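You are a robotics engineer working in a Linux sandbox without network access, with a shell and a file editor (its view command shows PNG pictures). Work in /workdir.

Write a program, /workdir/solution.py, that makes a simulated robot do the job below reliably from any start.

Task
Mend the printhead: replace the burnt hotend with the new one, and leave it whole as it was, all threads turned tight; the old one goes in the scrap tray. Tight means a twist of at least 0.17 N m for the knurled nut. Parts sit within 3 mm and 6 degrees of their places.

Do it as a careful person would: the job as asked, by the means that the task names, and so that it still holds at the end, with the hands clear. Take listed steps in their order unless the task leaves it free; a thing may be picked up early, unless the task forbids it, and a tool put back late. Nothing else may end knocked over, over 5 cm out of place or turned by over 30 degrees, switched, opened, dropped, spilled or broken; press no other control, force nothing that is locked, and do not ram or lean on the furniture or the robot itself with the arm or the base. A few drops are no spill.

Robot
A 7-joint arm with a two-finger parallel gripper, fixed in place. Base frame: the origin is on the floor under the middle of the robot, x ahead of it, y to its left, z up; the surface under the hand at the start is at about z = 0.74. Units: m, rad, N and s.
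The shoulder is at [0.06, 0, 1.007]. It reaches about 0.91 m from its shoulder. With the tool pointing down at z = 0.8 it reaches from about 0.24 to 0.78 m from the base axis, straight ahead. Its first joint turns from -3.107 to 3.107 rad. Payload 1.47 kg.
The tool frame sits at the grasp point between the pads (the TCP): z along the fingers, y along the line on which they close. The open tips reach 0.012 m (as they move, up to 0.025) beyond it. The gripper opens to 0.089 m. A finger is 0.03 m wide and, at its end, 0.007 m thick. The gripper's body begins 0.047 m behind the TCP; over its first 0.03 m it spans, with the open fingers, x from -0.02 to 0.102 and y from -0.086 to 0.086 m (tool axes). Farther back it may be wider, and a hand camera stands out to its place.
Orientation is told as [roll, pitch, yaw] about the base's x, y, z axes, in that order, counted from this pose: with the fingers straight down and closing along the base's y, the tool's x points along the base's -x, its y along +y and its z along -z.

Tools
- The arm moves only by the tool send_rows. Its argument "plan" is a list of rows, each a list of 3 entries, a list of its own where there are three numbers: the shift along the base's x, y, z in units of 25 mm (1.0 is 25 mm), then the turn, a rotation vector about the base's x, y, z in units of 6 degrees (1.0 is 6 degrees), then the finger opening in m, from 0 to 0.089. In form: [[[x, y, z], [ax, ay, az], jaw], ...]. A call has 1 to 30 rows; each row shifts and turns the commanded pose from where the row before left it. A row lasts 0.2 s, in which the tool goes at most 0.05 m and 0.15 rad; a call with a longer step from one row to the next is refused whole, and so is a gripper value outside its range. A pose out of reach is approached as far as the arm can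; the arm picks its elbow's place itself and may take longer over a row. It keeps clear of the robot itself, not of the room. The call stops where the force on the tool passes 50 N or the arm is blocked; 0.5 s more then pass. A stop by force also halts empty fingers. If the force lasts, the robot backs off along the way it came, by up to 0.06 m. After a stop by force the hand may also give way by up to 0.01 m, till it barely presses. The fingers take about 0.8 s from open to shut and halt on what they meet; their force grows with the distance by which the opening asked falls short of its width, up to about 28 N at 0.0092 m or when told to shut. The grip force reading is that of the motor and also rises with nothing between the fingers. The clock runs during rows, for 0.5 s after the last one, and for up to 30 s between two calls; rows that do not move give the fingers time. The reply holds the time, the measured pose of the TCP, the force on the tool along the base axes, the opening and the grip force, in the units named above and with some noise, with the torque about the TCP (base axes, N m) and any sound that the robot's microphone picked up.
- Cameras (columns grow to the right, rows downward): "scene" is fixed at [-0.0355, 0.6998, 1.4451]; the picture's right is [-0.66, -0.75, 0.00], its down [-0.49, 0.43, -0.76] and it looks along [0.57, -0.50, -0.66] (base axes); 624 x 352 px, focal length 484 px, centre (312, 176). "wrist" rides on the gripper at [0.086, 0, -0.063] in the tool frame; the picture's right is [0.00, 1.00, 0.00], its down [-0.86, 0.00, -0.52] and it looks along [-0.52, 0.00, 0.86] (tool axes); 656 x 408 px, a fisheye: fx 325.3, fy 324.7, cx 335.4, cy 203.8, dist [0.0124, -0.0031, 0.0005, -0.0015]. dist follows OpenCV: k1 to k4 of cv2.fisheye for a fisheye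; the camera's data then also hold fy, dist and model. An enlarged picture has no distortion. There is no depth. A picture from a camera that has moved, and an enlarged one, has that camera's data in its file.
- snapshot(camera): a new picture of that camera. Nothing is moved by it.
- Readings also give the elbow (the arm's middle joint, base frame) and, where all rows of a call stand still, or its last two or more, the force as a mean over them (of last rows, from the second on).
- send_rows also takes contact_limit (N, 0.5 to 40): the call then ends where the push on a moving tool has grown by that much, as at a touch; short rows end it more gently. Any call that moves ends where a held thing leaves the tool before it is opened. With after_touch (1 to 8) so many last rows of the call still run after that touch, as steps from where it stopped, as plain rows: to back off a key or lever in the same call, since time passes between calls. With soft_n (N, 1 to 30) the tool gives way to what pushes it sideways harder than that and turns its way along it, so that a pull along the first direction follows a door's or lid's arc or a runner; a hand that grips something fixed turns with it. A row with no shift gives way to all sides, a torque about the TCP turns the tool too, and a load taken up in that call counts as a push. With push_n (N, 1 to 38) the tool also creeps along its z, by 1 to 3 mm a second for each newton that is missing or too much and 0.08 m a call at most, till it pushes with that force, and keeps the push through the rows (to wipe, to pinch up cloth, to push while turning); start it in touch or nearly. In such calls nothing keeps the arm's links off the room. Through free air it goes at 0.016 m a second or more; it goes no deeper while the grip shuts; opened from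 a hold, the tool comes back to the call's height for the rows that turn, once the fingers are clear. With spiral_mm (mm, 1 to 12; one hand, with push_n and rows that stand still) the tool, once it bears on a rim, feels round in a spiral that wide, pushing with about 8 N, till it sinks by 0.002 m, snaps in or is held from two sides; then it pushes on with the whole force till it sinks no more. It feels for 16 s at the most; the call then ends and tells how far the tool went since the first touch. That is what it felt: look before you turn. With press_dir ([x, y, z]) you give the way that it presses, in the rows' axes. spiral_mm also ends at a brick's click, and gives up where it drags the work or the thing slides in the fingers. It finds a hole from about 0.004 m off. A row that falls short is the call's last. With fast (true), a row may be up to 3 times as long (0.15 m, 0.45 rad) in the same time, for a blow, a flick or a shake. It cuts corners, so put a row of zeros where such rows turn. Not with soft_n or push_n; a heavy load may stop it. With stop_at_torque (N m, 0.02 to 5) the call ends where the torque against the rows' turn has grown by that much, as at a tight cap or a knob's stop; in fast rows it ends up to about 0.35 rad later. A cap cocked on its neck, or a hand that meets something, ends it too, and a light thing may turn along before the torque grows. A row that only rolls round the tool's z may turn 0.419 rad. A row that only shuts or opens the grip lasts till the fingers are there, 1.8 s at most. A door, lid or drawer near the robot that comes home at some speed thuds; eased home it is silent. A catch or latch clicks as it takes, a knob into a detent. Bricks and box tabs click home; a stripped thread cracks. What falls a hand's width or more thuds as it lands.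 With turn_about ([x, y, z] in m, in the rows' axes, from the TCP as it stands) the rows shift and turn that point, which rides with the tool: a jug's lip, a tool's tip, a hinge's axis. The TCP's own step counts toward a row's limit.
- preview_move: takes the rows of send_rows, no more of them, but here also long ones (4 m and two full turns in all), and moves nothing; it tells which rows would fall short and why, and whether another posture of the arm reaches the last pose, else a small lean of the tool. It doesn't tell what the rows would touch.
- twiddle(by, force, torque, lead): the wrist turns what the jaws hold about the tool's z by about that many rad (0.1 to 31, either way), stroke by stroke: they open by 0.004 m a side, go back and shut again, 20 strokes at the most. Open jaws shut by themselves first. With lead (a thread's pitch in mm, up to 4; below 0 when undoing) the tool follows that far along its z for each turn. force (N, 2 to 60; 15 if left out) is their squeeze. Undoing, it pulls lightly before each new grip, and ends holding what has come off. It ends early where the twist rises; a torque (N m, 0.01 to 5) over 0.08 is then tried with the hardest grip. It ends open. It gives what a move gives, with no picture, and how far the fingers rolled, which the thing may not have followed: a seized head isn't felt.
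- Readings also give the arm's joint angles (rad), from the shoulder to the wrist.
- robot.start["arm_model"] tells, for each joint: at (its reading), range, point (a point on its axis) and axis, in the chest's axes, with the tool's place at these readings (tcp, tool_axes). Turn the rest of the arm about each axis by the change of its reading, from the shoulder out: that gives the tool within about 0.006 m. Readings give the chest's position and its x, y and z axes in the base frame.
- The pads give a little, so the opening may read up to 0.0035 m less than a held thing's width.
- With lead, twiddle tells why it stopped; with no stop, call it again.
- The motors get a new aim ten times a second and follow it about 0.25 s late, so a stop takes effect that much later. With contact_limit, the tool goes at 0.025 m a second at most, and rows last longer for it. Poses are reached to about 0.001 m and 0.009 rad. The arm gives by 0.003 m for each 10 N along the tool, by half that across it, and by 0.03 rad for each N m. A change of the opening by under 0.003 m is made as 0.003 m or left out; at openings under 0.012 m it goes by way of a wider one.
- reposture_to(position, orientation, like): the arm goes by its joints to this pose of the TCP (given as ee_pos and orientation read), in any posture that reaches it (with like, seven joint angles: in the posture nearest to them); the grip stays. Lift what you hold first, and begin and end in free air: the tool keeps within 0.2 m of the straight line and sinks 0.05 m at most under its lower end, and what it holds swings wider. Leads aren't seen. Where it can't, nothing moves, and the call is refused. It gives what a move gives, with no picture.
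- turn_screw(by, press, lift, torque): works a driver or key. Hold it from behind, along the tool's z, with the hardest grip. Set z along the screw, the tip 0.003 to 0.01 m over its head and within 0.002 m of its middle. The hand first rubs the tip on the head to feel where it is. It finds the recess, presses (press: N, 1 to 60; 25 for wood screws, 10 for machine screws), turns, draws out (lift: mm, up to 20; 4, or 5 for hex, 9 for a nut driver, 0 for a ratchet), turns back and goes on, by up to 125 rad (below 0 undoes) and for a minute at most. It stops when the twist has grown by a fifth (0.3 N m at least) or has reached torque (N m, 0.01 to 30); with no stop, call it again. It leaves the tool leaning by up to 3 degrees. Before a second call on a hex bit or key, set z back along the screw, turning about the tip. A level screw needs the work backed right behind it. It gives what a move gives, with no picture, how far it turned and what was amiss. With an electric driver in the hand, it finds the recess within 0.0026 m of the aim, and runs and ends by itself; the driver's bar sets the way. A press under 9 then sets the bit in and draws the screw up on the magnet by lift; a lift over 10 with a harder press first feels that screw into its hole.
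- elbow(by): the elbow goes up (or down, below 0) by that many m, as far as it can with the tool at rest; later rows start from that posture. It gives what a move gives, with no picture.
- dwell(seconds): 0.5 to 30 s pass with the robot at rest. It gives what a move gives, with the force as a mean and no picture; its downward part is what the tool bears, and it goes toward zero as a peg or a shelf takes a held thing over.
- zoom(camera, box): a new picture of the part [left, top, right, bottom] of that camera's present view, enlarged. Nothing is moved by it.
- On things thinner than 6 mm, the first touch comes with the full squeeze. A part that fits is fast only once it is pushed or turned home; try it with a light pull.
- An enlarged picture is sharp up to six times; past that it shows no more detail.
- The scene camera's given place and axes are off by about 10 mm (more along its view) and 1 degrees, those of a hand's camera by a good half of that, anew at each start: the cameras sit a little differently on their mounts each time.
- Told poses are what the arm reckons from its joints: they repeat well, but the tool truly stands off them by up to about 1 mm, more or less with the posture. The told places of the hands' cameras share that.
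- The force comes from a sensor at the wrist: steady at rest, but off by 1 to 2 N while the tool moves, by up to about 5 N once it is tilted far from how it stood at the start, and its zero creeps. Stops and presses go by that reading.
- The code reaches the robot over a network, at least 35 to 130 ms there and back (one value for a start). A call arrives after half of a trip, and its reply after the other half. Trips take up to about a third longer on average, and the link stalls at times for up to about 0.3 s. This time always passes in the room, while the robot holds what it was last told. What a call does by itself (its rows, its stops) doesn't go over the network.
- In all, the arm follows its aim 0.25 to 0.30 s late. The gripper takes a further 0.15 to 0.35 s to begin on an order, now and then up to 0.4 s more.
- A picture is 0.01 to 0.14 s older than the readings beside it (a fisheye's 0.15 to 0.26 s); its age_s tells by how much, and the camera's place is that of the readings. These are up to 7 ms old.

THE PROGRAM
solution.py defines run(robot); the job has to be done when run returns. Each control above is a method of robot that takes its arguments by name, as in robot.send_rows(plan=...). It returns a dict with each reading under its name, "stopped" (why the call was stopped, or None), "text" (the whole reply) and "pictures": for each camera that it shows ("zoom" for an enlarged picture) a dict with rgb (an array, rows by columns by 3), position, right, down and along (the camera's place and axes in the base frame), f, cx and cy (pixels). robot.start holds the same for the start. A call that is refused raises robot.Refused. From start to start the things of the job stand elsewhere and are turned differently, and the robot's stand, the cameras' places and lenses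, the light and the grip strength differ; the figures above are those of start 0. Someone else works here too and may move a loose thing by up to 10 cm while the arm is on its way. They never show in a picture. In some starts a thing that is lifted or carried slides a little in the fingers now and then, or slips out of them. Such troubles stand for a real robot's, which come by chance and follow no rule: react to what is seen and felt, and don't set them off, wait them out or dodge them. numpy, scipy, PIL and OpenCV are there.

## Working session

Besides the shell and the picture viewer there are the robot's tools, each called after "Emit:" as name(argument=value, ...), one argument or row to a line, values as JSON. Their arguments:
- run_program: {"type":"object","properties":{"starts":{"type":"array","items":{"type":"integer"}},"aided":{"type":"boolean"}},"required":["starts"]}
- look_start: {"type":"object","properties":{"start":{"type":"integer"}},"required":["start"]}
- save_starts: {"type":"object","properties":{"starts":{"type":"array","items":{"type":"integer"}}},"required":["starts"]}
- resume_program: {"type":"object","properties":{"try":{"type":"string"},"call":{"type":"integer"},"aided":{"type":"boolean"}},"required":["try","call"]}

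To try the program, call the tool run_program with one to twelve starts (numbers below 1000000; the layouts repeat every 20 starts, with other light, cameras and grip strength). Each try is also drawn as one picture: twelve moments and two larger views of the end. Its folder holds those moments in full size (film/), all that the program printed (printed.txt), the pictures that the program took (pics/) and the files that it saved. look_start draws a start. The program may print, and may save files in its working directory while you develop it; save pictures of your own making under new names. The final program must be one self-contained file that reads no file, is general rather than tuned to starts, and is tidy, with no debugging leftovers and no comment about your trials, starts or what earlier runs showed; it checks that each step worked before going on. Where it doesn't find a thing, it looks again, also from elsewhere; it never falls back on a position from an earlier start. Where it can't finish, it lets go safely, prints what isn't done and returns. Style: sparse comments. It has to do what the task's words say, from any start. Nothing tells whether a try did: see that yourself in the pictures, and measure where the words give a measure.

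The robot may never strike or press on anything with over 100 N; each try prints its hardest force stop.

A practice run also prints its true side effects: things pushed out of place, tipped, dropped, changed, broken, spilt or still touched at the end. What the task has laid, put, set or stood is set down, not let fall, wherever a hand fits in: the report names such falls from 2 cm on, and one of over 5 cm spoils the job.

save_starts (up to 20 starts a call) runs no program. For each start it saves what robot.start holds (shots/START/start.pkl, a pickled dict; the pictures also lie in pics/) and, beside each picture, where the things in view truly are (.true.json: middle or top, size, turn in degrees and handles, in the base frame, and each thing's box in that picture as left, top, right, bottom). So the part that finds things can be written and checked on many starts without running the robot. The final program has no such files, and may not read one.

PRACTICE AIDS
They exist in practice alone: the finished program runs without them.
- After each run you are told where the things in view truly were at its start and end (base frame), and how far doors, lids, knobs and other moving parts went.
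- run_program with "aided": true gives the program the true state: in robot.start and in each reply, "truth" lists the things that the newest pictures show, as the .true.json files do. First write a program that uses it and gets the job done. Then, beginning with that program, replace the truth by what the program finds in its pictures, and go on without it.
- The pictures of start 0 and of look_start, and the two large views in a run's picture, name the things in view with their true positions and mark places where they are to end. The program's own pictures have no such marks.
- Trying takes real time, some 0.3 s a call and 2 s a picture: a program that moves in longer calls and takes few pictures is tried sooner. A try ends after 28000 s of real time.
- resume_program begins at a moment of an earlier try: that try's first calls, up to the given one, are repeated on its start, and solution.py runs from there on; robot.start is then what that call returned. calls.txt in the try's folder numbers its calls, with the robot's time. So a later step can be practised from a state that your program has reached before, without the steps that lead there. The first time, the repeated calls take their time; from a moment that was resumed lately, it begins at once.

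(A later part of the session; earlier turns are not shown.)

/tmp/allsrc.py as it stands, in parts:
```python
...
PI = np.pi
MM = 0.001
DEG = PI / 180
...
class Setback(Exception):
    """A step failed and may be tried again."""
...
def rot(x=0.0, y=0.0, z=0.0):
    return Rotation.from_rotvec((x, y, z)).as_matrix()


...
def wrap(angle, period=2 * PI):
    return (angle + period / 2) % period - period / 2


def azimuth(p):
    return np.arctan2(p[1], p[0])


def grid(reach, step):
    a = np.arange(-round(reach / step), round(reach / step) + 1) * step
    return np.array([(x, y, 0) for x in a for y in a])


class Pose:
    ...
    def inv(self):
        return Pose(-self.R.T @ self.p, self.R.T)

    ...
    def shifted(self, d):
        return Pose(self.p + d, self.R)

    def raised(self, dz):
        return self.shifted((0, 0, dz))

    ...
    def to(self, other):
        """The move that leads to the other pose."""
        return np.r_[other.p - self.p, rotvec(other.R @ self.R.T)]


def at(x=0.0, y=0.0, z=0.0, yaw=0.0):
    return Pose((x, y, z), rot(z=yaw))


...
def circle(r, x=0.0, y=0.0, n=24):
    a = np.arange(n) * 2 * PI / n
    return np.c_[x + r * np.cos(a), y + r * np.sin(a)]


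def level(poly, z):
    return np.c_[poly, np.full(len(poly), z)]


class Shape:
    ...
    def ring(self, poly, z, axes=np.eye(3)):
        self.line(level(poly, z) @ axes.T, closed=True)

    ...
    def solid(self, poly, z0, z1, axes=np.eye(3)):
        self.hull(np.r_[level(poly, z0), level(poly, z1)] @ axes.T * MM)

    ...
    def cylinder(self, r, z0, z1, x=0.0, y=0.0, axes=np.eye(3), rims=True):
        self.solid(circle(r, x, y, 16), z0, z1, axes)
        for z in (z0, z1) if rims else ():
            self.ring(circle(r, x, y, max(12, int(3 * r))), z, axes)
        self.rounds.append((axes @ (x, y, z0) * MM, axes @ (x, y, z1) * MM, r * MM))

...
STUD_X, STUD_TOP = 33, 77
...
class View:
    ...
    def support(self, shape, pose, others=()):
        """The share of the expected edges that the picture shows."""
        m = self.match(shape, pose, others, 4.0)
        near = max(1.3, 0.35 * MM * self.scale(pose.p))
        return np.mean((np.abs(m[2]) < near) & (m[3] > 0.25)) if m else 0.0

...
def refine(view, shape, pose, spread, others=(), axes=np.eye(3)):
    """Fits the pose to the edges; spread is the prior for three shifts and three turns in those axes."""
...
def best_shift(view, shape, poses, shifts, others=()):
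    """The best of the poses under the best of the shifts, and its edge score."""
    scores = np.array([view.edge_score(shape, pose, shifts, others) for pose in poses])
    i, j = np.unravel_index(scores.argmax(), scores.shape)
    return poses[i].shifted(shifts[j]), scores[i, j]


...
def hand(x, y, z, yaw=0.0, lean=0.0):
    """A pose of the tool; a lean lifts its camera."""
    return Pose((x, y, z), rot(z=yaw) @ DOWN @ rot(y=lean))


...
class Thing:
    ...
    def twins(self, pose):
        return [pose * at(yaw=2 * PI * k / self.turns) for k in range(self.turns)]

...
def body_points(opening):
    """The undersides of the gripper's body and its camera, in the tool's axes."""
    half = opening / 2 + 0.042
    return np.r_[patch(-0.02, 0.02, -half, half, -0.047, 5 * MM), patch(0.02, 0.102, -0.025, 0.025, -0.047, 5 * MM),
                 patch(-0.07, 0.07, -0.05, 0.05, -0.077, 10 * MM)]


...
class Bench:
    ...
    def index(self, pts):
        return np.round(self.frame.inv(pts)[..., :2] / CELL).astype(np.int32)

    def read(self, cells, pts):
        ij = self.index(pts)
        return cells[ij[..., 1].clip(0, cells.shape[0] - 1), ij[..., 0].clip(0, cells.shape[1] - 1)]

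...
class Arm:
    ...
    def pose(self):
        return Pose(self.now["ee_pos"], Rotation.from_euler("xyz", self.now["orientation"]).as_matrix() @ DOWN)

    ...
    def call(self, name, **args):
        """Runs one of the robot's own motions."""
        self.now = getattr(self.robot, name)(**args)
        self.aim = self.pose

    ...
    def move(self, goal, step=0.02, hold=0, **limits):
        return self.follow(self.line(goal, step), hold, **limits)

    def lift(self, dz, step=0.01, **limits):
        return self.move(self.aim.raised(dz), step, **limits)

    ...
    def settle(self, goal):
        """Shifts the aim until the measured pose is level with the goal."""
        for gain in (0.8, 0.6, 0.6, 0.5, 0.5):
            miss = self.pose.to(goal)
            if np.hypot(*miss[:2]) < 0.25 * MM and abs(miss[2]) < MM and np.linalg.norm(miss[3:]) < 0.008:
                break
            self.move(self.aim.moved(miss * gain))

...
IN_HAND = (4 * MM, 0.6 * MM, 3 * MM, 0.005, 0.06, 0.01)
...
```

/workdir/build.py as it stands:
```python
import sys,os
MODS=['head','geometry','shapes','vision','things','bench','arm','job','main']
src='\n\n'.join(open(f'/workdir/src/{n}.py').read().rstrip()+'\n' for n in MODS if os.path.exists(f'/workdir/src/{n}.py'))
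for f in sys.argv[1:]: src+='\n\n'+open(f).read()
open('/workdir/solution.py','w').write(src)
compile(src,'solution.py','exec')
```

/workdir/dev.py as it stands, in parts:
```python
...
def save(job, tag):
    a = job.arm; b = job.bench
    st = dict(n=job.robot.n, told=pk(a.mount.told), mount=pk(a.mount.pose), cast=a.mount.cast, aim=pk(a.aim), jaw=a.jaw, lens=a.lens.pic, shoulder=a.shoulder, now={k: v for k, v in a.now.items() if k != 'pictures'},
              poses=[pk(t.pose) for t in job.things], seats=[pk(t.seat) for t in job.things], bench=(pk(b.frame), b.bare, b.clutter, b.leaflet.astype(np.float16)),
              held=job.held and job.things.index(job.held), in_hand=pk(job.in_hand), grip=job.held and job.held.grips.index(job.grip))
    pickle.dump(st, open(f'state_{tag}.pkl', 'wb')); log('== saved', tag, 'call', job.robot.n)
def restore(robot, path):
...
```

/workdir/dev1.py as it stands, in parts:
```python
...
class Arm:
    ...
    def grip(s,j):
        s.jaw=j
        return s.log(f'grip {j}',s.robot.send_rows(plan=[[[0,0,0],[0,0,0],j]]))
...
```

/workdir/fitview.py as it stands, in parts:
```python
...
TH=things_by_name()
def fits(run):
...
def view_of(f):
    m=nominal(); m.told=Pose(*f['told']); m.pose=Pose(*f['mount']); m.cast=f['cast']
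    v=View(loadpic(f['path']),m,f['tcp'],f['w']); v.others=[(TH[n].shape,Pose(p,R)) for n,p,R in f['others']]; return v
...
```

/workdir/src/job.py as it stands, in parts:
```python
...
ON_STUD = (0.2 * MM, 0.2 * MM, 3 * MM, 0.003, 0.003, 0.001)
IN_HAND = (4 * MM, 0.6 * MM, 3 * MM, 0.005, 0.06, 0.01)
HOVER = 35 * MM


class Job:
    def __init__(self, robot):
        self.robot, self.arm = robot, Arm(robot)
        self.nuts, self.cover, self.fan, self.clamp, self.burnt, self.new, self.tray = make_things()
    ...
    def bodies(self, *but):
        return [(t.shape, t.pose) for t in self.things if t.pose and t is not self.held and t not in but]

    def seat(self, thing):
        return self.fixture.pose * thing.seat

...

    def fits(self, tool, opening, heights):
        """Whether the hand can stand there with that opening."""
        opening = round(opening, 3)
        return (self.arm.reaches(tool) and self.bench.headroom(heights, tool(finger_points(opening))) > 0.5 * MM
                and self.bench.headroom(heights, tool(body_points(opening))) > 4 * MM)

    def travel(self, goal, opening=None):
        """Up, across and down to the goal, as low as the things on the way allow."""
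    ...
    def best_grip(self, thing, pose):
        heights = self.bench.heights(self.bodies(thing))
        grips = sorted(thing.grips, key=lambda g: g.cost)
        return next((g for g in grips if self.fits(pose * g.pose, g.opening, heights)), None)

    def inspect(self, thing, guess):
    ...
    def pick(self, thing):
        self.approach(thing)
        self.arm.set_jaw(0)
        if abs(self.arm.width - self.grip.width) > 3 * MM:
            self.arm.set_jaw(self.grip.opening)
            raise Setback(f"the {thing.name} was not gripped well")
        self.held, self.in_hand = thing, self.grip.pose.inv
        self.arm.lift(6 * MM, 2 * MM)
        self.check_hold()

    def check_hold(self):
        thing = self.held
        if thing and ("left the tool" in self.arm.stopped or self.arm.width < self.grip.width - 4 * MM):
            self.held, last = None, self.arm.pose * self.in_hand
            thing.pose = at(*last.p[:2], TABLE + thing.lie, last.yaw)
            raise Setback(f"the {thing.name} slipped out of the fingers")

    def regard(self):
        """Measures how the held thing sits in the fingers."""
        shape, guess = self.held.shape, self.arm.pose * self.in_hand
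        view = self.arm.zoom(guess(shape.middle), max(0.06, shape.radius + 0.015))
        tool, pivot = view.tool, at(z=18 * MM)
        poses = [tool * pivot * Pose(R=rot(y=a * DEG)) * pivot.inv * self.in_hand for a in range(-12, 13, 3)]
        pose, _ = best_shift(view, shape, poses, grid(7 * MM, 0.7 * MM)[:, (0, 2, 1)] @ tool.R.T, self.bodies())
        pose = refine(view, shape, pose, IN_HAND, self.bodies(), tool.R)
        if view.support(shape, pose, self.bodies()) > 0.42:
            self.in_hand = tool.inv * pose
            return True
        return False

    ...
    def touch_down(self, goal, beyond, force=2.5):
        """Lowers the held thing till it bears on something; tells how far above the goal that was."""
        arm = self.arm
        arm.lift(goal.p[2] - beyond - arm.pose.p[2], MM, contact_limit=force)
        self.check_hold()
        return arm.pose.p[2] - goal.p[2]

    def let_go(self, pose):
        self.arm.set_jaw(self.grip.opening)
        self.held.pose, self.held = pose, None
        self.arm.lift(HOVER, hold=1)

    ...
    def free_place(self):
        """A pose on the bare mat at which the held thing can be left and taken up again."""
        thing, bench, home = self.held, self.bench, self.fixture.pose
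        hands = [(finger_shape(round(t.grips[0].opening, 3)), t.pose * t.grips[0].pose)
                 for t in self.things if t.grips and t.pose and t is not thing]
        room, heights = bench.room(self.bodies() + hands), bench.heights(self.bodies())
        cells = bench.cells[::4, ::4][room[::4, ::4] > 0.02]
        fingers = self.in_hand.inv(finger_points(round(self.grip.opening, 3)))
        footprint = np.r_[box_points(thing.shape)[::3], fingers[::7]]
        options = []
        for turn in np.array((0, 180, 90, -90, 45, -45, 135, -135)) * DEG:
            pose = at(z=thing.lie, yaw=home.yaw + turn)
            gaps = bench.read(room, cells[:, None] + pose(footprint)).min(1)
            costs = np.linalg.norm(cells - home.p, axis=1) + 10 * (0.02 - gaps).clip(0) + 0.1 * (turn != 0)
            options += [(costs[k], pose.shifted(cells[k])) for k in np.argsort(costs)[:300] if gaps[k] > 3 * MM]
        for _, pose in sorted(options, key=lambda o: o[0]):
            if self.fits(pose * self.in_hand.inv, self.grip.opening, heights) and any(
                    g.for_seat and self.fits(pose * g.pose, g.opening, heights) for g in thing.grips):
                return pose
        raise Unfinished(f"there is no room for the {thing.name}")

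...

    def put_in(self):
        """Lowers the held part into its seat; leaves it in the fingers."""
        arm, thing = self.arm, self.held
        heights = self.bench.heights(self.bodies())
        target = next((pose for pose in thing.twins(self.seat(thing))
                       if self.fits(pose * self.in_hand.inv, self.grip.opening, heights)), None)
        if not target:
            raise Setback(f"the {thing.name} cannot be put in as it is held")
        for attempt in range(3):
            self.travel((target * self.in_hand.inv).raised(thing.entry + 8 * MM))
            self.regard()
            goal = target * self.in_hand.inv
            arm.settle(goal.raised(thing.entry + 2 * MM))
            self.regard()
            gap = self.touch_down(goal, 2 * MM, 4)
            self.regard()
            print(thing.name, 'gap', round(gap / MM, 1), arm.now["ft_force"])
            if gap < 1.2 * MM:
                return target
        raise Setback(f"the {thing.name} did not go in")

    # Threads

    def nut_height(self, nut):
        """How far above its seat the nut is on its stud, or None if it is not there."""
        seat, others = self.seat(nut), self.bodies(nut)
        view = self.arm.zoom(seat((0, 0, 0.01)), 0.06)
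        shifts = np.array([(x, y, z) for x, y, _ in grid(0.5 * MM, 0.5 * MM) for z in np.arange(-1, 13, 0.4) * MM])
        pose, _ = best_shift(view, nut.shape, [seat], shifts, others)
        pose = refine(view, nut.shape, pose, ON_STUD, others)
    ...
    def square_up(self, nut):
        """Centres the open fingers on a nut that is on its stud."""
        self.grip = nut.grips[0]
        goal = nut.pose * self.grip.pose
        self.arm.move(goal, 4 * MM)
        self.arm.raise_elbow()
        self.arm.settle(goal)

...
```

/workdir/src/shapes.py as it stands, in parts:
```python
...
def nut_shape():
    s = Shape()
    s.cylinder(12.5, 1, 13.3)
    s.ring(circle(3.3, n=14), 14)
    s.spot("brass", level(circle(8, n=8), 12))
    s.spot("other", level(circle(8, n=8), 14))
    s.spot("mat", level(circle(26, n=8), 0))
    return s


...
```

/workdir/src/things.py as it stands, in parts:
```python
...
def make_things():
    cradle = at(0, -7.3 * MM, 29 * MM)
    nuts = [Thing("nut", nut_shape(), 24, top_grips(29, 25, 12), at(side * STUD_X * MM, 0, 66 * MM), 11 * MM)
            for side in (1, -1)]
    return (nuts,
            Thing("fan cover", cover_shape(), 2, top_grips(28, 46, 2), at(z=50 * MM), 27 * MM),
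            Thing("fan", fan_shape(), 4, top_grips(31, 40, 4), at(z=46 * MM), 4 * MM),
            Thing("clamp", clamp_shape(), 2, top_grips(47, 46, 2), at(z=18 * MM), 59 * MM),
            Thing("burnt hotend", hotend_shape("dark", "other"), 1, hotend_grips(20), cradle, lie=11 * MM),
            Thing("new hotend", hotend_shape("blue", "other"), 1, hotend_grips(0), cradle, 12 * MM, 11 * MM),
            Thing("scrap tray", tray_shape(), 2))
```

View /tmp/fit.png

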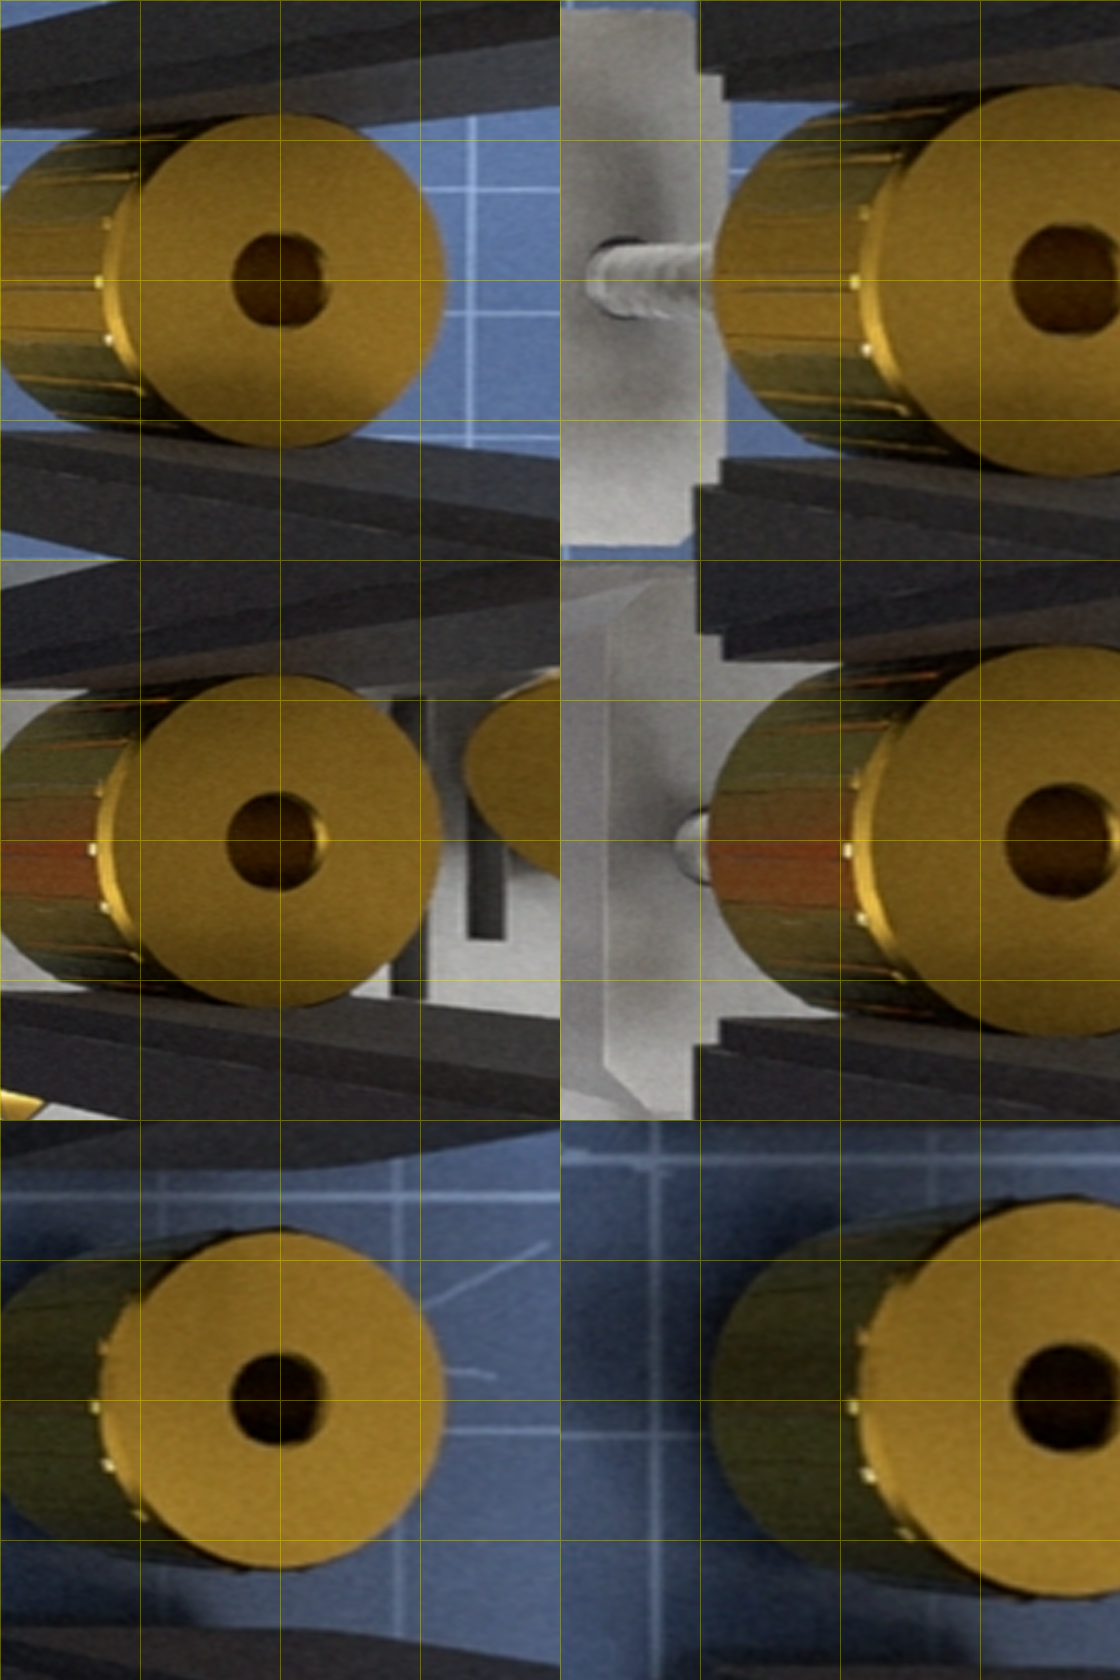

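```bash
cd /workdir && python3 - <<'EOF'
import re
p='src/shapes.py'; s=open(p).read()
s=s.replace("""    s.cylinder(12.5, 1, 13.3)
    s.ring(circle(3.3, n=14), 14)
""","""    s.cylinder(12, 3.2, 13.7)
    s.solid(circle(7, n=8), 0, 3.2)
    s.ring(circle(3.4, n=14), 14)
""")
open(p,'w').write(s)
EOF
cat > t7.py <<'EOF'
from fitview import *
for run in ('012_start0','014_start0'):
    last={}
    for f in fits(run):
        v=view_of(f); th=TH[f['name']]; pose=Pose(*f['pose'])
        if not f['held']: continue
        g=min(th.grips,key=lambda g:g.cost)
        nom=v.tool*g.pose.inv
        if 'hotend' not in th.name: nom=min(th.twins(nom),key=lambda p:abs(wrap(p.yaw-pose.yaw)))
        p=refine(v,th.shape,nom,IN_HAND,v.others,v.tool.R); p=refine(v,th.shape,p,IN_HAND,v.others,v.tool.R)
        q=refine(v,th.shape,nom,(4*MM,.6*MM,.05*MM,.002,.002,.01),v.others,v.tool.R)
        def rel(p):
            d=nom.to(p); return np.r_[v.tool.R.T@d[:3]*1e3,v.tool.R.T@d[3:]/DEG].round(1)
        print(f['n'],f['name'],'free',rel(p),round(v.support(th.shape,p,v.others),2),'tight',rel(q),round(v.support(th.shape,q,v.others),2))
EOF
python3 t7.py
```

```text
59 nut free [ 0.1 -0.2 -0.5 -0.  -1.1 -0. ] 0.93 tight [-0.3 -0.1 -0.   0.  -0.  -0. ] 0.93
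114 nut free [ 1.5 -0.5 -1.7 -0.  -1.3 -0. ] 0.85 tight [ 0.2 -0.6 -0.  -0.  -0.  -0. ] 0.69
134 fan cover free [-0.2  1.   0.2 -0.   0.3 -0.2] 0.93 tight [-0.1  1.   0.   0.   0.1 -0.2] 0.94
150 fan free [ 0.5  0.5  0.4 -0.   1.6 -0.1] 0.81 tight [ 1.1  0.5  0.   0.   0.  -0.2] 0.69
170 clamp free [ 2.6 -0.4 -1.3 -0.   1.5  0.3] 0.64 tight [0.1 0.2 0.  0.  0.  0.1] 0.47
191 burnt hotend free [ 0.   0.4  0.2 -0.   0.   0.8] 0.91 tight [ 0.2  0.4  0.  -0.   0.   0.7] 0.91
234 new hotend free [ 0.8 -0.1 -0.1 -0.   0.9  0.3] 0.6 tight [ 0.4 -0.1 -0.  -0.   0.   0.2] 0.62
240 new hotend free [-0.7 -0.   0.3  0.   0.1 -0.2] 0.81 tight [-0.5 -0.1  0.  -0.   0.  -0.1] 0.8
242 new hotend free [-0.5 -0.1  0.2 -0.   0.3 -0.1] 0.81 tight [-0.4 -0.1  0.  -0.   0.   0.1] 0.82
260 clamp free [-1.   0.3  0.1  0.1  0.4 -0.1] 0.98 tight [-1.1  0.3  0.   0.   0.1 -0.1] 0.98
266 clamp free [-0.4  0.   1.4 -0.1 -0.   0.3] 0.96 tight [ 0.1  0.3  0.  -0.  -0.1  0.1] 0.5
268 clamp free [-0.4  0.   1.3 -0.1 -0.   0.3] 0.97 tight [ 0.1  0.3  0.  -0.  -0.1 -0. ] 0.51
271 clamp free [-0.4  0.   1.3 -0.2 -0.   0.3] 0.96 tight [ 0.3 -0.3  0.  -0.  -0.   0.4] 0.53
277 clamp free [-0.4  0.   1.3 -0.1 -0.   0.3] 0.97 tight [ 0.3 -0.3  0.  -0.  -0.1  0.4] 0.52
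279 clamp free [-0.4  0.   1.3 -0.1 -0.   0.3] 0.96 tight [ 0.2  0.2  0.  -0.  -0.1 -0.2] 0.46
282 clamp free [-0.5  0.   1.3 -0.2 -0.   0.3] 0.95 tight [ 0.1  0.3  0.   0.  -0.1  0.1] 0.53
288 clamp free [-0.4  0.   1.3 -0.1 -0.   0.4] 0.95 tight [ 0.3 -0.3  0.  -0.  -0.1  0.5] 0.55
292 clamp free [-0.4  0.   1.3 -0.1 -0.   0.3] 0.96 tight [ 0.1  0.2  0.  -0.  -0.1 -0. ] 0.5
310 fan free [-0.   0.5  0.9 -0.1  1.3  0.2] 0.9 tight [ 0.3  0.6  0.   0.  -0.  -0. ] 0.6
316 fan free [ 0.   0.   1.2 -0.1  1.1  0.4] 0.92 tight [ 0.6 -0.   0.  -0.   0.   0.2] 0.62
318 fan free [ 0.2 -0.   1.1 -0.1  1.1  0.4] 0.9 tight [ 0.5  0.  -0.  -0.   0.   0.2] 0.59
321 fan free [ 0.5 -0.  -0.1 -0.  -1.3  0.4] 0.73 tight [ 0.6 -0.  -0.  -0.  -0.   0.3] 0.63
327 fan free [ 0.1 -0.   1.2 -0.1  1.1  0.3] 0.91 tight [ 0.5  0.1  0.  -0.   0.   0.1] 0.63
329 fan free [-0.9  0.   1.9 -0.   0.6  0.3] 0.81 tight [ 0.4  0.1  0.  -0.  -0.   0.1] 0.52
346 fan cover free [ 0.3  0.1  0.3 -0.1  0.3  0.3] 0.99 tight [ 0.5  0.1  0.  -0.   0.1  0.3] 0.98
352 fan cover free [-0.3 -0.1  0.1 -0.  -0.1  0.3] 0.96 tight [-0.2 -0.1  0.  -0.   0.   0.3] 0.95
355 fan cover free [-0.3 -0.1  0.1 -0.  -0.1  0.3] 0.96 tight [-0.2 -0.1  0.  -0.   0.   0.3] 0.97
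373 nut free [ 0.5 -0.1 -0.5 -0.  -0.7 -0. ] 0.92 tight [-0.  -0.2 -0.   0.  -0.  -0. ] 0.8
377 nut free [ 1.1 -0.1 -1.  -0.  -0.6 -0. ] 0.88 tight [-0.  -0.2 -0.   0.  -0.   0. ] 0.83
400 nut free [ 1.9 -0.1 -1.3 -0.   1.6  0. ] 0.89 tight [ 0.4 -0.1 -0.   0.  -0.  -0. ] 0.82
405 nut free [ 2.4 -0.1 -1.8 -0.1  1.7  0. ] 0.92 tight [ 0.1 -0.2 -0.   0.   0.  -0. ] 0.87
```

```bash
cd /workdir
python3 - <<'EOF'
p='/workdir/src/job.py'; s=open(p).read()
def rep(a,b,n=1):
    global s
    assert s.count(a)>=1,a
    s=s.replace(a,b)
rep('''IN_HAND = (4 * MM, 0.6 * MM, 3 * MM, 0.005, 0.06, 0.01)
HOVER = 35 * MM
''','''IN_HAND = (4 * MM, 0.6 * MM, 3 * MM, 0.005, 0.06, 0.01)
NUT_IN_HAND = (0.2 * MM, 0.3 * MM, 3 * MM, 0.001, 0.001, 0.001)
SEATED = (3 * MM, 3 * MM, 3 * MM, 0.05, 0.05, 0.05)
HOVER, THREAD = 35 * MM, 6.5 * MM
TIGHT = 0.25
NUDGES = np.r_[np.zeros((2, 3)), level(circle(0.5, n=4), 0), level(circle(0.9, n=6), 0)] * MM
''')
rep('''    def fits(self, tool, opening, heights):''','''    def fits(self, tool, opening, heights, margin=4 * MM):''')
rep('''tool(body_points(opening))) > 4 * MM)''','''tool(body_points(opening))) > margin)''')
rep('''        return next((g for g in grips if self.fits(pose * g.pose, g.opening, heights)), None)
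''','''        return next((g for seat in (True, False) for margin in (15 * MM, 4 * MM) for g in grips
                     if g.for_seat == seat and self.fits(pose * g.pose, g.opening, heights, margin)), None)
''')
rep('''        self.held, self.in_hand = thing, self.grip.pose.inv
        self.arm.lift(6 * MM, 2 * MM)''','''        x, _, z = self.arm.pose.inv(thing.pose.p)
        self.held, self.in_hand = thing, Pose((x, 0, z), self.grip.pose.inv.R)
        self.arm.lift(6 * MM, 2 * MM)''')
rep('''        poses = [tool * pivot * Pose(R=rot(y=a * DEG)) * pivot.inv * self.in_hand for a in range(-12, 13, 3)]
        pose, _ = best_shift(view, shape, poses, grid(7 * MM, 0.7 * MM)[:, (0, 2, 1)] @ tool.R.T, self.bodies())
        pose = refine(view, shape, pose, IN_HAND, self.bodies(), tool.R)
''','''        tilts, shifts, spread = range(-12, 13, 3), grid(7 * MM, 0.7 * MM)[:, (0, 2, 1)], IN_HAND
        if self.held in self.nuts:
            # A nut is too small to tell its distance, so it is taken to slide straight down.
            tilts, shifts, spread = (0,), shifts[shifts[:, 0] == 0], NUT_IN_HAND
        poses = [tool * pivot * Pose(R=rot(y=a * DEG)) * pivot.inv * self.in_hand for a in tilts]
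        pose, _ = best_shift(view, shape, poses, shifts @ tool.R.T, self.bodies())
        pose = refine(view, shape, pose, spread, self.bodies(), tool.R)
''')
rep('''        room, heights = bench.room(self.bodies() + hands), bench.heights(self.bodies())
''','''        whole = [(t.shape, self.seat(t)) for t in (self.clamp, self.cover, *self.nuts)]
        room, heights = bench.room(self.bodies() + hands), bench.heights(self.bodies() + whole)
''')
rep('''            if self.fits(pose * self.in_hand.inv, self.grip.opening, heights) and any(
                    g.for_seat and self.fits(pose * g.pose, g.opening, heights) for g in thing.grips):''','''            if self.fits(pose * self.in_hand.inv, self.grip.opening, heights, 15 * MM) and any(
                    g.for_seat and self.fits(pose * g.pose, g.opening, heights, 15 * MM) for g in thing.grips):''')
i=s.index('    def put_in(self):'); j=s.index('    # Threads')
s=s[:i]+'''    def put_in(self):
        """Lowers the held part into its seat, a nut onto the start of its thread, and lets go."""
        arm, thing = self.arm, self.held
        heights = self.bench.heights(self.bodies())
        seats = thing.twins(self.seat(thing).raised(THREAD * (thing in self.nuts)))
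        target = next((s for s in seats if self.fits(s * self.in_hand.inv, self.grip.opening, heights)), None)
        if not target or not self.grip.for_seat:
            raise Setback(f"the {thing.name} cannot be put in as it is held")
        on_studs = thing not in (self.fan, self.new)
        self.travel((target * self.in_hand.inv).raised(thing.entry + 8 * MM))
        for nudge in NUDGES[:3] if on_studs else NUDGES:
            self.regard()
            goal = target * self.in_hand.inv
            arm.move(goal.shifted(nudge).raised(thing.entry + 3 * MM), 4 * MM)
            arm.settle(goal.shifted(nudge).raised(thing.entry + 3 * MM))
            gap = self.touch_down(goal, 3 * MM, 4)
            if gap > 1.5 * MM and on_studs:
                arm.call("send_rows", plan=[[[0, 0, 0], [0, 0, 0], 0.0]] * 3, push_n=8, spiral_mm=2)
                self.check_hold()
                gap = arm.pose.p[2] - goal.p[2]
            if gap < 1.5 * MM:
                return self.let_go(target)
            arm.lift(thing.entry + 3 * MM - gap, 3 * MM)
            self.check_hold()
        raise Setback(f"the {thing.name} did not go in")

'''+s[j:]
s+='''
    def tighten(self, nut):
        arm = self.arm
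        for _ in range(12):
            self.square_up(nut)
            arm.call("twiddle", by=4 * PI, force=20, torque=TIGHT, lead=1.0)
            stop, arm.jaw = arm.stopped, self.grip.opening
            nut.pose = nut.pose.raised((arm.pose * self.grip.pose.inv).p[2] - nut.pose.p[2])
            self.square_up(nut)
            height = self.nut_height(nut)
            print(stop, height)
            if height is None or stop:
                break
'''
open(p,'w').write(s)
p='/workdir/src/things.py'; s=open(p).read()
rep("at(side * STUD_X * MM, 0, 66 * MM), 11 * MM)","at(side * STUD_X * MM, 0, 66 * MM), 4.5 * MM)")
open(p,'w').write(s)
EOF
cat > e3.py <<'EOF'
def run(robot):
    job = restore(robot, '/workdir/runs/012_start0/state_closed.pkl'); arm = job.arm
    for k, nut in enumerate(job.nuts):
        job.pick(nut); job.put_in()
        print('h', job.nut_height(nut))
        save(job, f'on{k}')
        job.tighten(nut)
        arm.lift(HOVER)
        print('h', job.nut_height(nut))
EOF
python3 build.py dev.py e3.py
```

```text
(no output)
```

Emit:
resume_program(
  try="012_start0",
  call=357,
  aided=true,
)

```text
start 0: the program ran to its end; ended at 1339 s after 142 calls; force stops 0; side effects: none; picture: runs/015_start0/film.png
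truly, at the start (base frame, m): new hotend middle [0.482, 0.379, 0.751], turned 98.0 degrees; purple clamp middle [0.465, 0.27, 0.774], turned -90.0 degrees; black fan middle [0.465, 0.27, 0.793], turned -90.0 degrees; grey fan cover middle [0.465, 0.27, 0.798], turned -90.0 degrees; knurled nut middle [0.465, 0.303, 0.813], turned -90.0 degrees; knurled nut middle [0.465, 0.237, 0.813], turned -90.0 degrees; burnt hotend middle [0.458, 0.27, 0.769], turned -90.0 degrees; scrap tray top [0.453, 0.48, 0.744], turned -84.0 degrees; leaflet middle [0.691, 0.235, 0.873], turned -88.0 degrees
truly, at the end (base frame, m): new hotend middle [0.459, 0.269, 0.769], turned -90.0 degrees; purple clamp middle [0.465, 0.27, 0.774], turned -90.0 degrees; black fan middle [0.465, 0.27, 0.793], turned -90.0 degrees; grey fan cover middle [0.466, 0.27, 0.798], turned -90.0 degrees; knurled nut middle [0.465, 0.303, 0.813], turned -108.0 degrees; knurled nut middle [0.465, 0.237, 0.813], turned -109.0 degrees; burnt hotend middle [0.448, 0.481, 0.755], turned 6.0 degrees; scrap tray top [0.453, 0.48, 0.744], turned -84.0 degrees; scrap tray middle [0.453, 0.48, 0.753], turned -84.0 degrees; leaflet middle [0.691, 0.235, 0.873], turned -88.0 degrees
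h 0.00682424484583477
 0.004234888366255851
 0.0018752668667089134
 0.00048169368525197154
the twist at the wrist rose to the torque asked for 0.0006316975577310702
h 9.570767093691757e-05
h 0.00622511086089983
 0.004434796315647471
 0.0025673420799373625
 0.00041089721125053824
the twist at the wrist rose to the torque asked for 0.0007133950247458776
h -0.00020845241273748094
```

```bash
cd /workdir && grep -n "twiddle\|spiral\|stopped" runs/015_start0/log.txt | cut -c1-420; cat runs/015_start0/printed.txt | tail -5
```

```text
17:  374  {'contact_limit': 4, 'n': 12, 'd': [0.0, 0.0, -11.2]} t910.4 [0.4647,0.2373,0.8416] [0.002,-0.002,-1.053] [0.4,0.0,0.4] 0.0248 j3,7 2.171 -1.817 ['stopped in row 10: the force on the tool changed by as much as was asked; the commanded pose now lies on the r']
24:  380 twiddle {'by': 12.566370614359172, 'force': 20, 'torque': 0.25, 'lead': 1.0} t959.5 [0.4652,0.2372,0.8406] [-0.002,-0.012,1.555] [0.3,-0.3,0.4] 0.0381 j3,7 1.703 1.452 ['fingers rolled: 12.566', 'strokes: 5', (0.747, -88.0), (0.817, -89.0)]
35:  391 twiddle {'by': 12.566370614359172, 'force': 20, 'torque': 0.25, 'lead': 1.0} t1014.1 [0.465,0.2369,0.8381] [-0.004,-0.003,1.568] [0.1,-0.5,0.7] 0.0381 j3,7 1.719 1.452 ['fingers rolled: 12.566', 'strokes: 5', (0.747, -88.0), (0.815, -89.0)]
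46:  402 twiddle {'by': 12.566370614359172, 'force': 20, 'torque': 0.25, 'lead': 1.0} t1069.9 [0.465,0.236,0.8343] [-0.004,-0.005,1.55] [0.3,-0.3,0.8] 0.0381 j3,7 1.728 1.461 ['fingers rolled: 12.566', 'strokes: 5', (0.747, -88.0), (0.813, -89.0)]
62:  418 twiddle {'by': 12.566370614359172, 'force': 20, 'torque': 0.25, 'lead': 1.0} t1102.8 [0.465,0.2374,0.8355] [0.0,0.0,-1.384] [0.1,-0.3,0.6] 0.0376 j3,7 2.288 -1.454 ['fingers rolled: 0.576', 'strokes: 2', 'stopped: the twist at the wrist rose to the torque asked for', (0.747, -88.0), (0.813, -109.0)]
91:  447  {'contact_limit': 4, 'n': 12, 'd': [0.0, 0.0, -11.5]} t1135.2 [0.4649,0.3029,0.8411] [0.009,0.0,-1.574] [0.1,0.1,0.8] 0.0248 j3,7 2.527 -1.108 ['stopped in row 11: the force on the tool changed by as much as was asked; the commanded pose now lies on the r']
98:  453 twiddle {'by': 12.566370614359172, 'force': 20, 'torque': 0.25, 'lead': 1.0} t1185.4 [0.4655,0.3024,0.8389] [0.013,-0.005,1.552] [0.2,0.0,0.4] 0.0381 j3,7 1.775 1.583 ['fingers rolled: 12.566', 'strokes: 5', (0.817, -86.0), (0.813, -109.0)]
110:  465 twiddle {'by': 12.566370614359172, 'force': 20, 'torque': 0.25, 'lead': 1.0} t1242.6 [0.465,0.3028,0.8379] [-0.009,-0.014,1.555] [0.1,-0.2,0.9] 0.0376 j3,7 1.758 1.566 ['fingers rolled: 12.566', 'strokes: 5', (0.815, -84.0), (0.813, -109.0)]
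126:  481 twiddle {'by': 12.566370614359172, 'force': 20, 'torque': 0.25, 'lead': 1.0} t1302.5 [0.4653,0.3033,0.835] [0.009,-0.002,1.564] [0.3,-0.4,1.0] 0.0376 j3,7 1.763 1.56 ['fingers rolled: 12.566', 'strokes: 5', (0.813, -82.0), (0.813, -109.0)]
139:  494 twiddle {'by': 12.566370614359172, 'force': 20, 'torque': 0.25, 'lead': 1.0} t1334.9 [0.4653,0.3034,0.8354] [0.0,0.005,-1.716] [0.2,-0.4,0.8] 0.0376 j3,7 2.454 -1.018 ['fingers rolled: 1.065', 'strokes: 2', 'stopped: the twist at the wrist rose to the torque asked for', (0.813, -108.0), (0.813, -109.0)]
 0.004434796315647471
 0.0025673420799373625
 0.00041089721125053824
the twist at the wrist rose to the torque asked for 0.0007133950247458776
h -0.00020845241273748094
```

View /workdir/runs/015_start0/film.png

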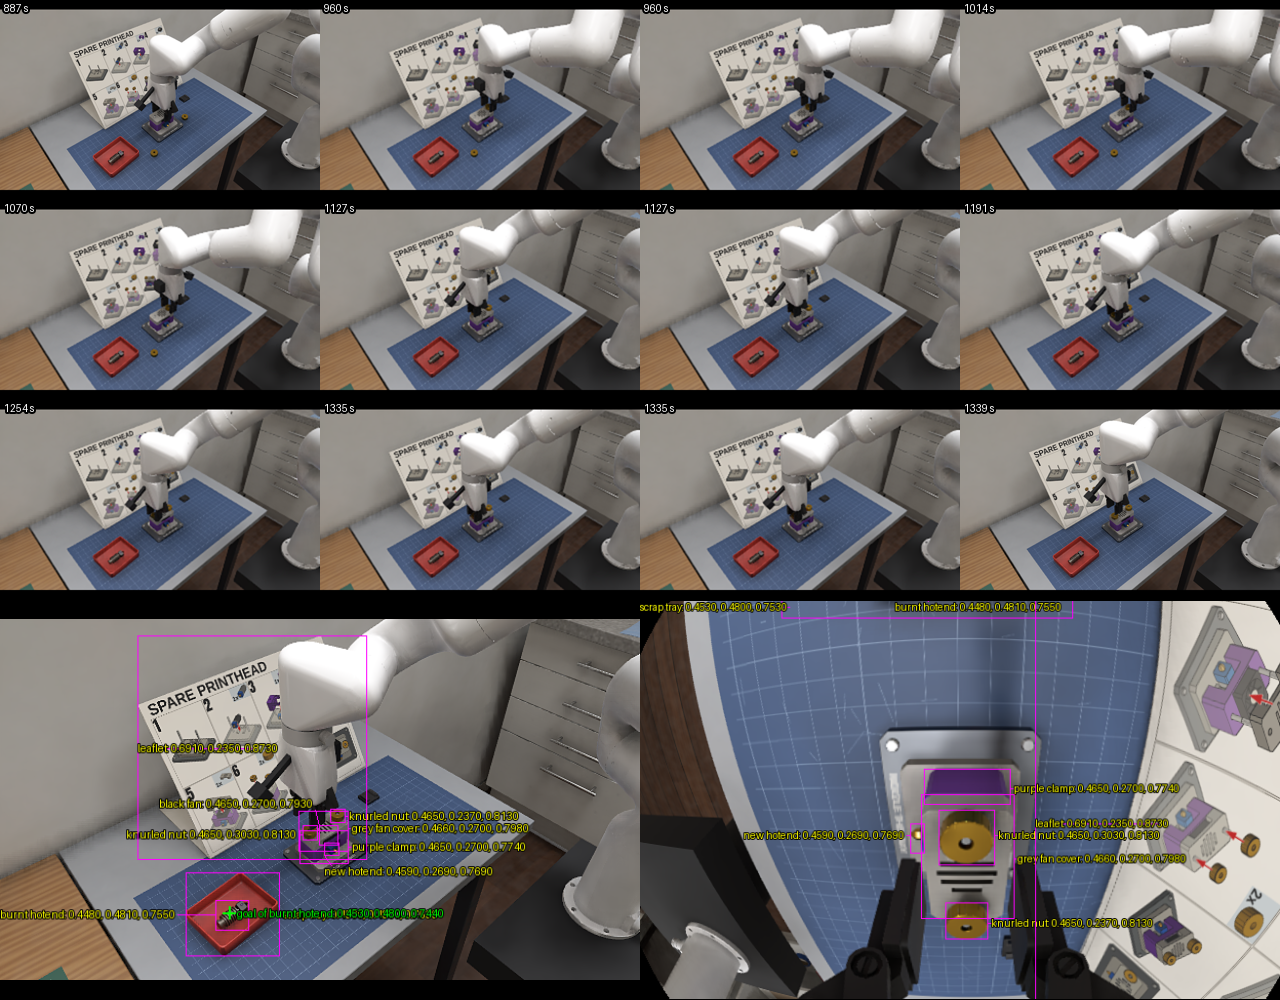

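```bash
cd /workdir
grep -n "saved" runs/015_start0/log.txt; cat > e3.py <<'EOF'
def run(robot):
    job = restore(robot, '/workdir/runs/015_start0/state_on1.pkl'); arm = job.arm
    nut = job.nuts[0]; nut.pose = job.seat(nut); job.grip = nut.grips[0]
    def at_wrist(a):
        return hand(*nut.pose((0, 0, 0.029)), azimuth(nut.pose.p) - a - PI)
    def tw(a0, by, tq):
        arm.jaw = 0.036
        arm.move(at_wrist(a0)); arm.settle(at_wrist(a0)); t0 = arm.now['time']
        arm.call('twiddle', by=by, force=20, torque=tq, lead=float(np.sign(by)))
        tr = [t['yaw'] for t in arm.now['truth'] if 'nut' in t['name'] and t['centre'][1] < 0.27]
        print(a0, by, tq, round(arm.now['time'] - t0), 'j7', arm.now['joint angles'][6], tr, [l[:60] for l in arm.now['text'].split('\n')[-3:] if not l.startswith(('chest', 'joints'))], arm.now['ft_torque'][2])
    job.travel(at_wrist(-1).raised(0.03), 0.036)
    tw(-0.6, -2.0, 0.6)
    for tq in (0.1, 0.17, 0.25):
        tw(-2.6, 2.5, tq)
    tw(-0.6, -2.0, 0.6)
    tw(-2.6, 2.5, 0.25)
    for tq in (0.25, 0.35, 0.5, 0.7, 1.0):
        tw(-2.6, 2.0, tq)
    nut = job.nuts[1]
    job.travel(at_wrist(-1).raised(0.03), 0.036)
    tw(-0.6, -2.0, 0.6)
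    if 'off' not in arm.stopped: tw(-0.6, -2.0, 0.6)
EOF
python3 build.py dev.py e3.py
```

```text
21:== saved on0 call 377
95:== saved on1 call 450
```

Emit:
resume_program(
  try="015_start0",
  call=450,
  aided=true,
)

```text
start 0: the program ran to its end; ended at 1435 s after 85 calls; force stops 0; side effects: none; picture: runs/016_start0/film.png
truly, at the start (base frame, m): new hotend middle [0.482, 0.379, 0.751], turned 98.0 degrees; purple clamp middle [0.465, 0.27, 0.774], turned -90.0 degrees; black fan middle [0.465, 0.27, 0.793], turned -90.0 degrees; grey fan cover middle [0.465, 0.27, 0.798], turned -90.0 degrees; knurled nut middle [0.465, 0.303, 0.813], turned -90.0 degrees; knurled nut middle [0.465, 0.237, 0.813], turned -90.0 degrees; burnt hotend middle [0.458, 0.27, 0.769], turned -90.0 degrees; scrap tray top [0.453, 0.48, 0.744], turned -84.0 degrees; leaflet middle [0.691, 0.235, 0.873], turned -88.0 degrees
truly, at the end (base frame, m): new hotend middle [0.459, 0.269, 0.769], turned -90.0 degrees; purple clamp middle [0.465, 0.27, 0.774], turned -90.0 degrees; black fan middle [0.465, 0.27, 0.793], turned -90.0 degrees; grey fan cover middle [0.466, 0.27, 0.798], turned -90.0 degrees; knurled nut middle [0.465, 0.303, 0.819], turned -85.0 degrees; knurled nut middle [0.465, 0.237, 0.813], turned -118.0 degrees; burnt hotend middle [0.448, 0.481, 0.755], turned 6.0 degrees; scrap tray top [0.453, 0.48, 0.744], turned -84.0 degrees; scrap tray middle [0.453, 0.48, 0.753], turned -84.0 degrees; leaflet middle [0.691, 0.235, 0.873], turned -88.0 degrees
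-0.6 -2.0 0.6 11 j7 -2.691 [6.0] ['fingers rolled: -2.007', 'strokes: 2'] -0.01
-2.6 2.5 0.1 15 j7 -1.091 [-95.0] ['fingers rolled: 1.414', 'strokes: 3', 'stopped: the twist at the wrist rose to the torque asked for'] -0.01
-2.6 2.5 0.17 13 j7 -2.583 [-100.0] ['fingers rolled: 0.017', 'strokes: 2', 'stopped: the twist at the wrist rose to the torque asked for'] -0.01
-2.6 2.5 0.25 17 j7 -1.862 [-112.0] ['fingers rolled: 0.75', 'strokes: 2', 'stopped: the twist at the wrist rose to the torque asked for'] 0.0
-0.6 -2.0 0.6 21 j7 -1.834 [3.0] ['fingers rolled: -2.007', 'strokes: 3'] 0.0
-2.6 2.5 0.25 26 j7 -1.642 [-109.0] ['fingers rolled: 1.972', 'strokes: 4', 'stopped: the twist at the wrist rose to the torque asked for'] -0.01
-2.6 2.0 0.25 18 j7 -1.052 [-113.0] ['fingers rolled: 2.007', 'strokes: 3'] -0.01
-2.6 2.0 0.35 10 j7 -1.108 [-114.0] ['fingers rolled: 2.007', 'strokes: 2'] -0.01
-2.6 2.0 0.5 10 j7 -1.115 [-116.0] ['fingers rolled: 2.007', 'strokes: 2'] -0.01
-2.6 2.0 0.7 10 j7 -1.11 [-117.0] ['fingers rolled: 2.007', 'strokes: 2'] -0.01
-2.6 2.0 1.0 8 j7 -1.117 [-118.0] ['fingers rolled: 2.007', 'strokes: 2'] -0.01
-0.6 -2.0 0.6 30 j7 -1.918 [-118.0] ['fingers rolled: -2.007', 'strokes: 4'] -0.02
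-0.6 -2.0 0.6 23 j7 -1.92 [-118.0] ['fingers rolled: -2.007', 'strokes: 3'] -0.01
```

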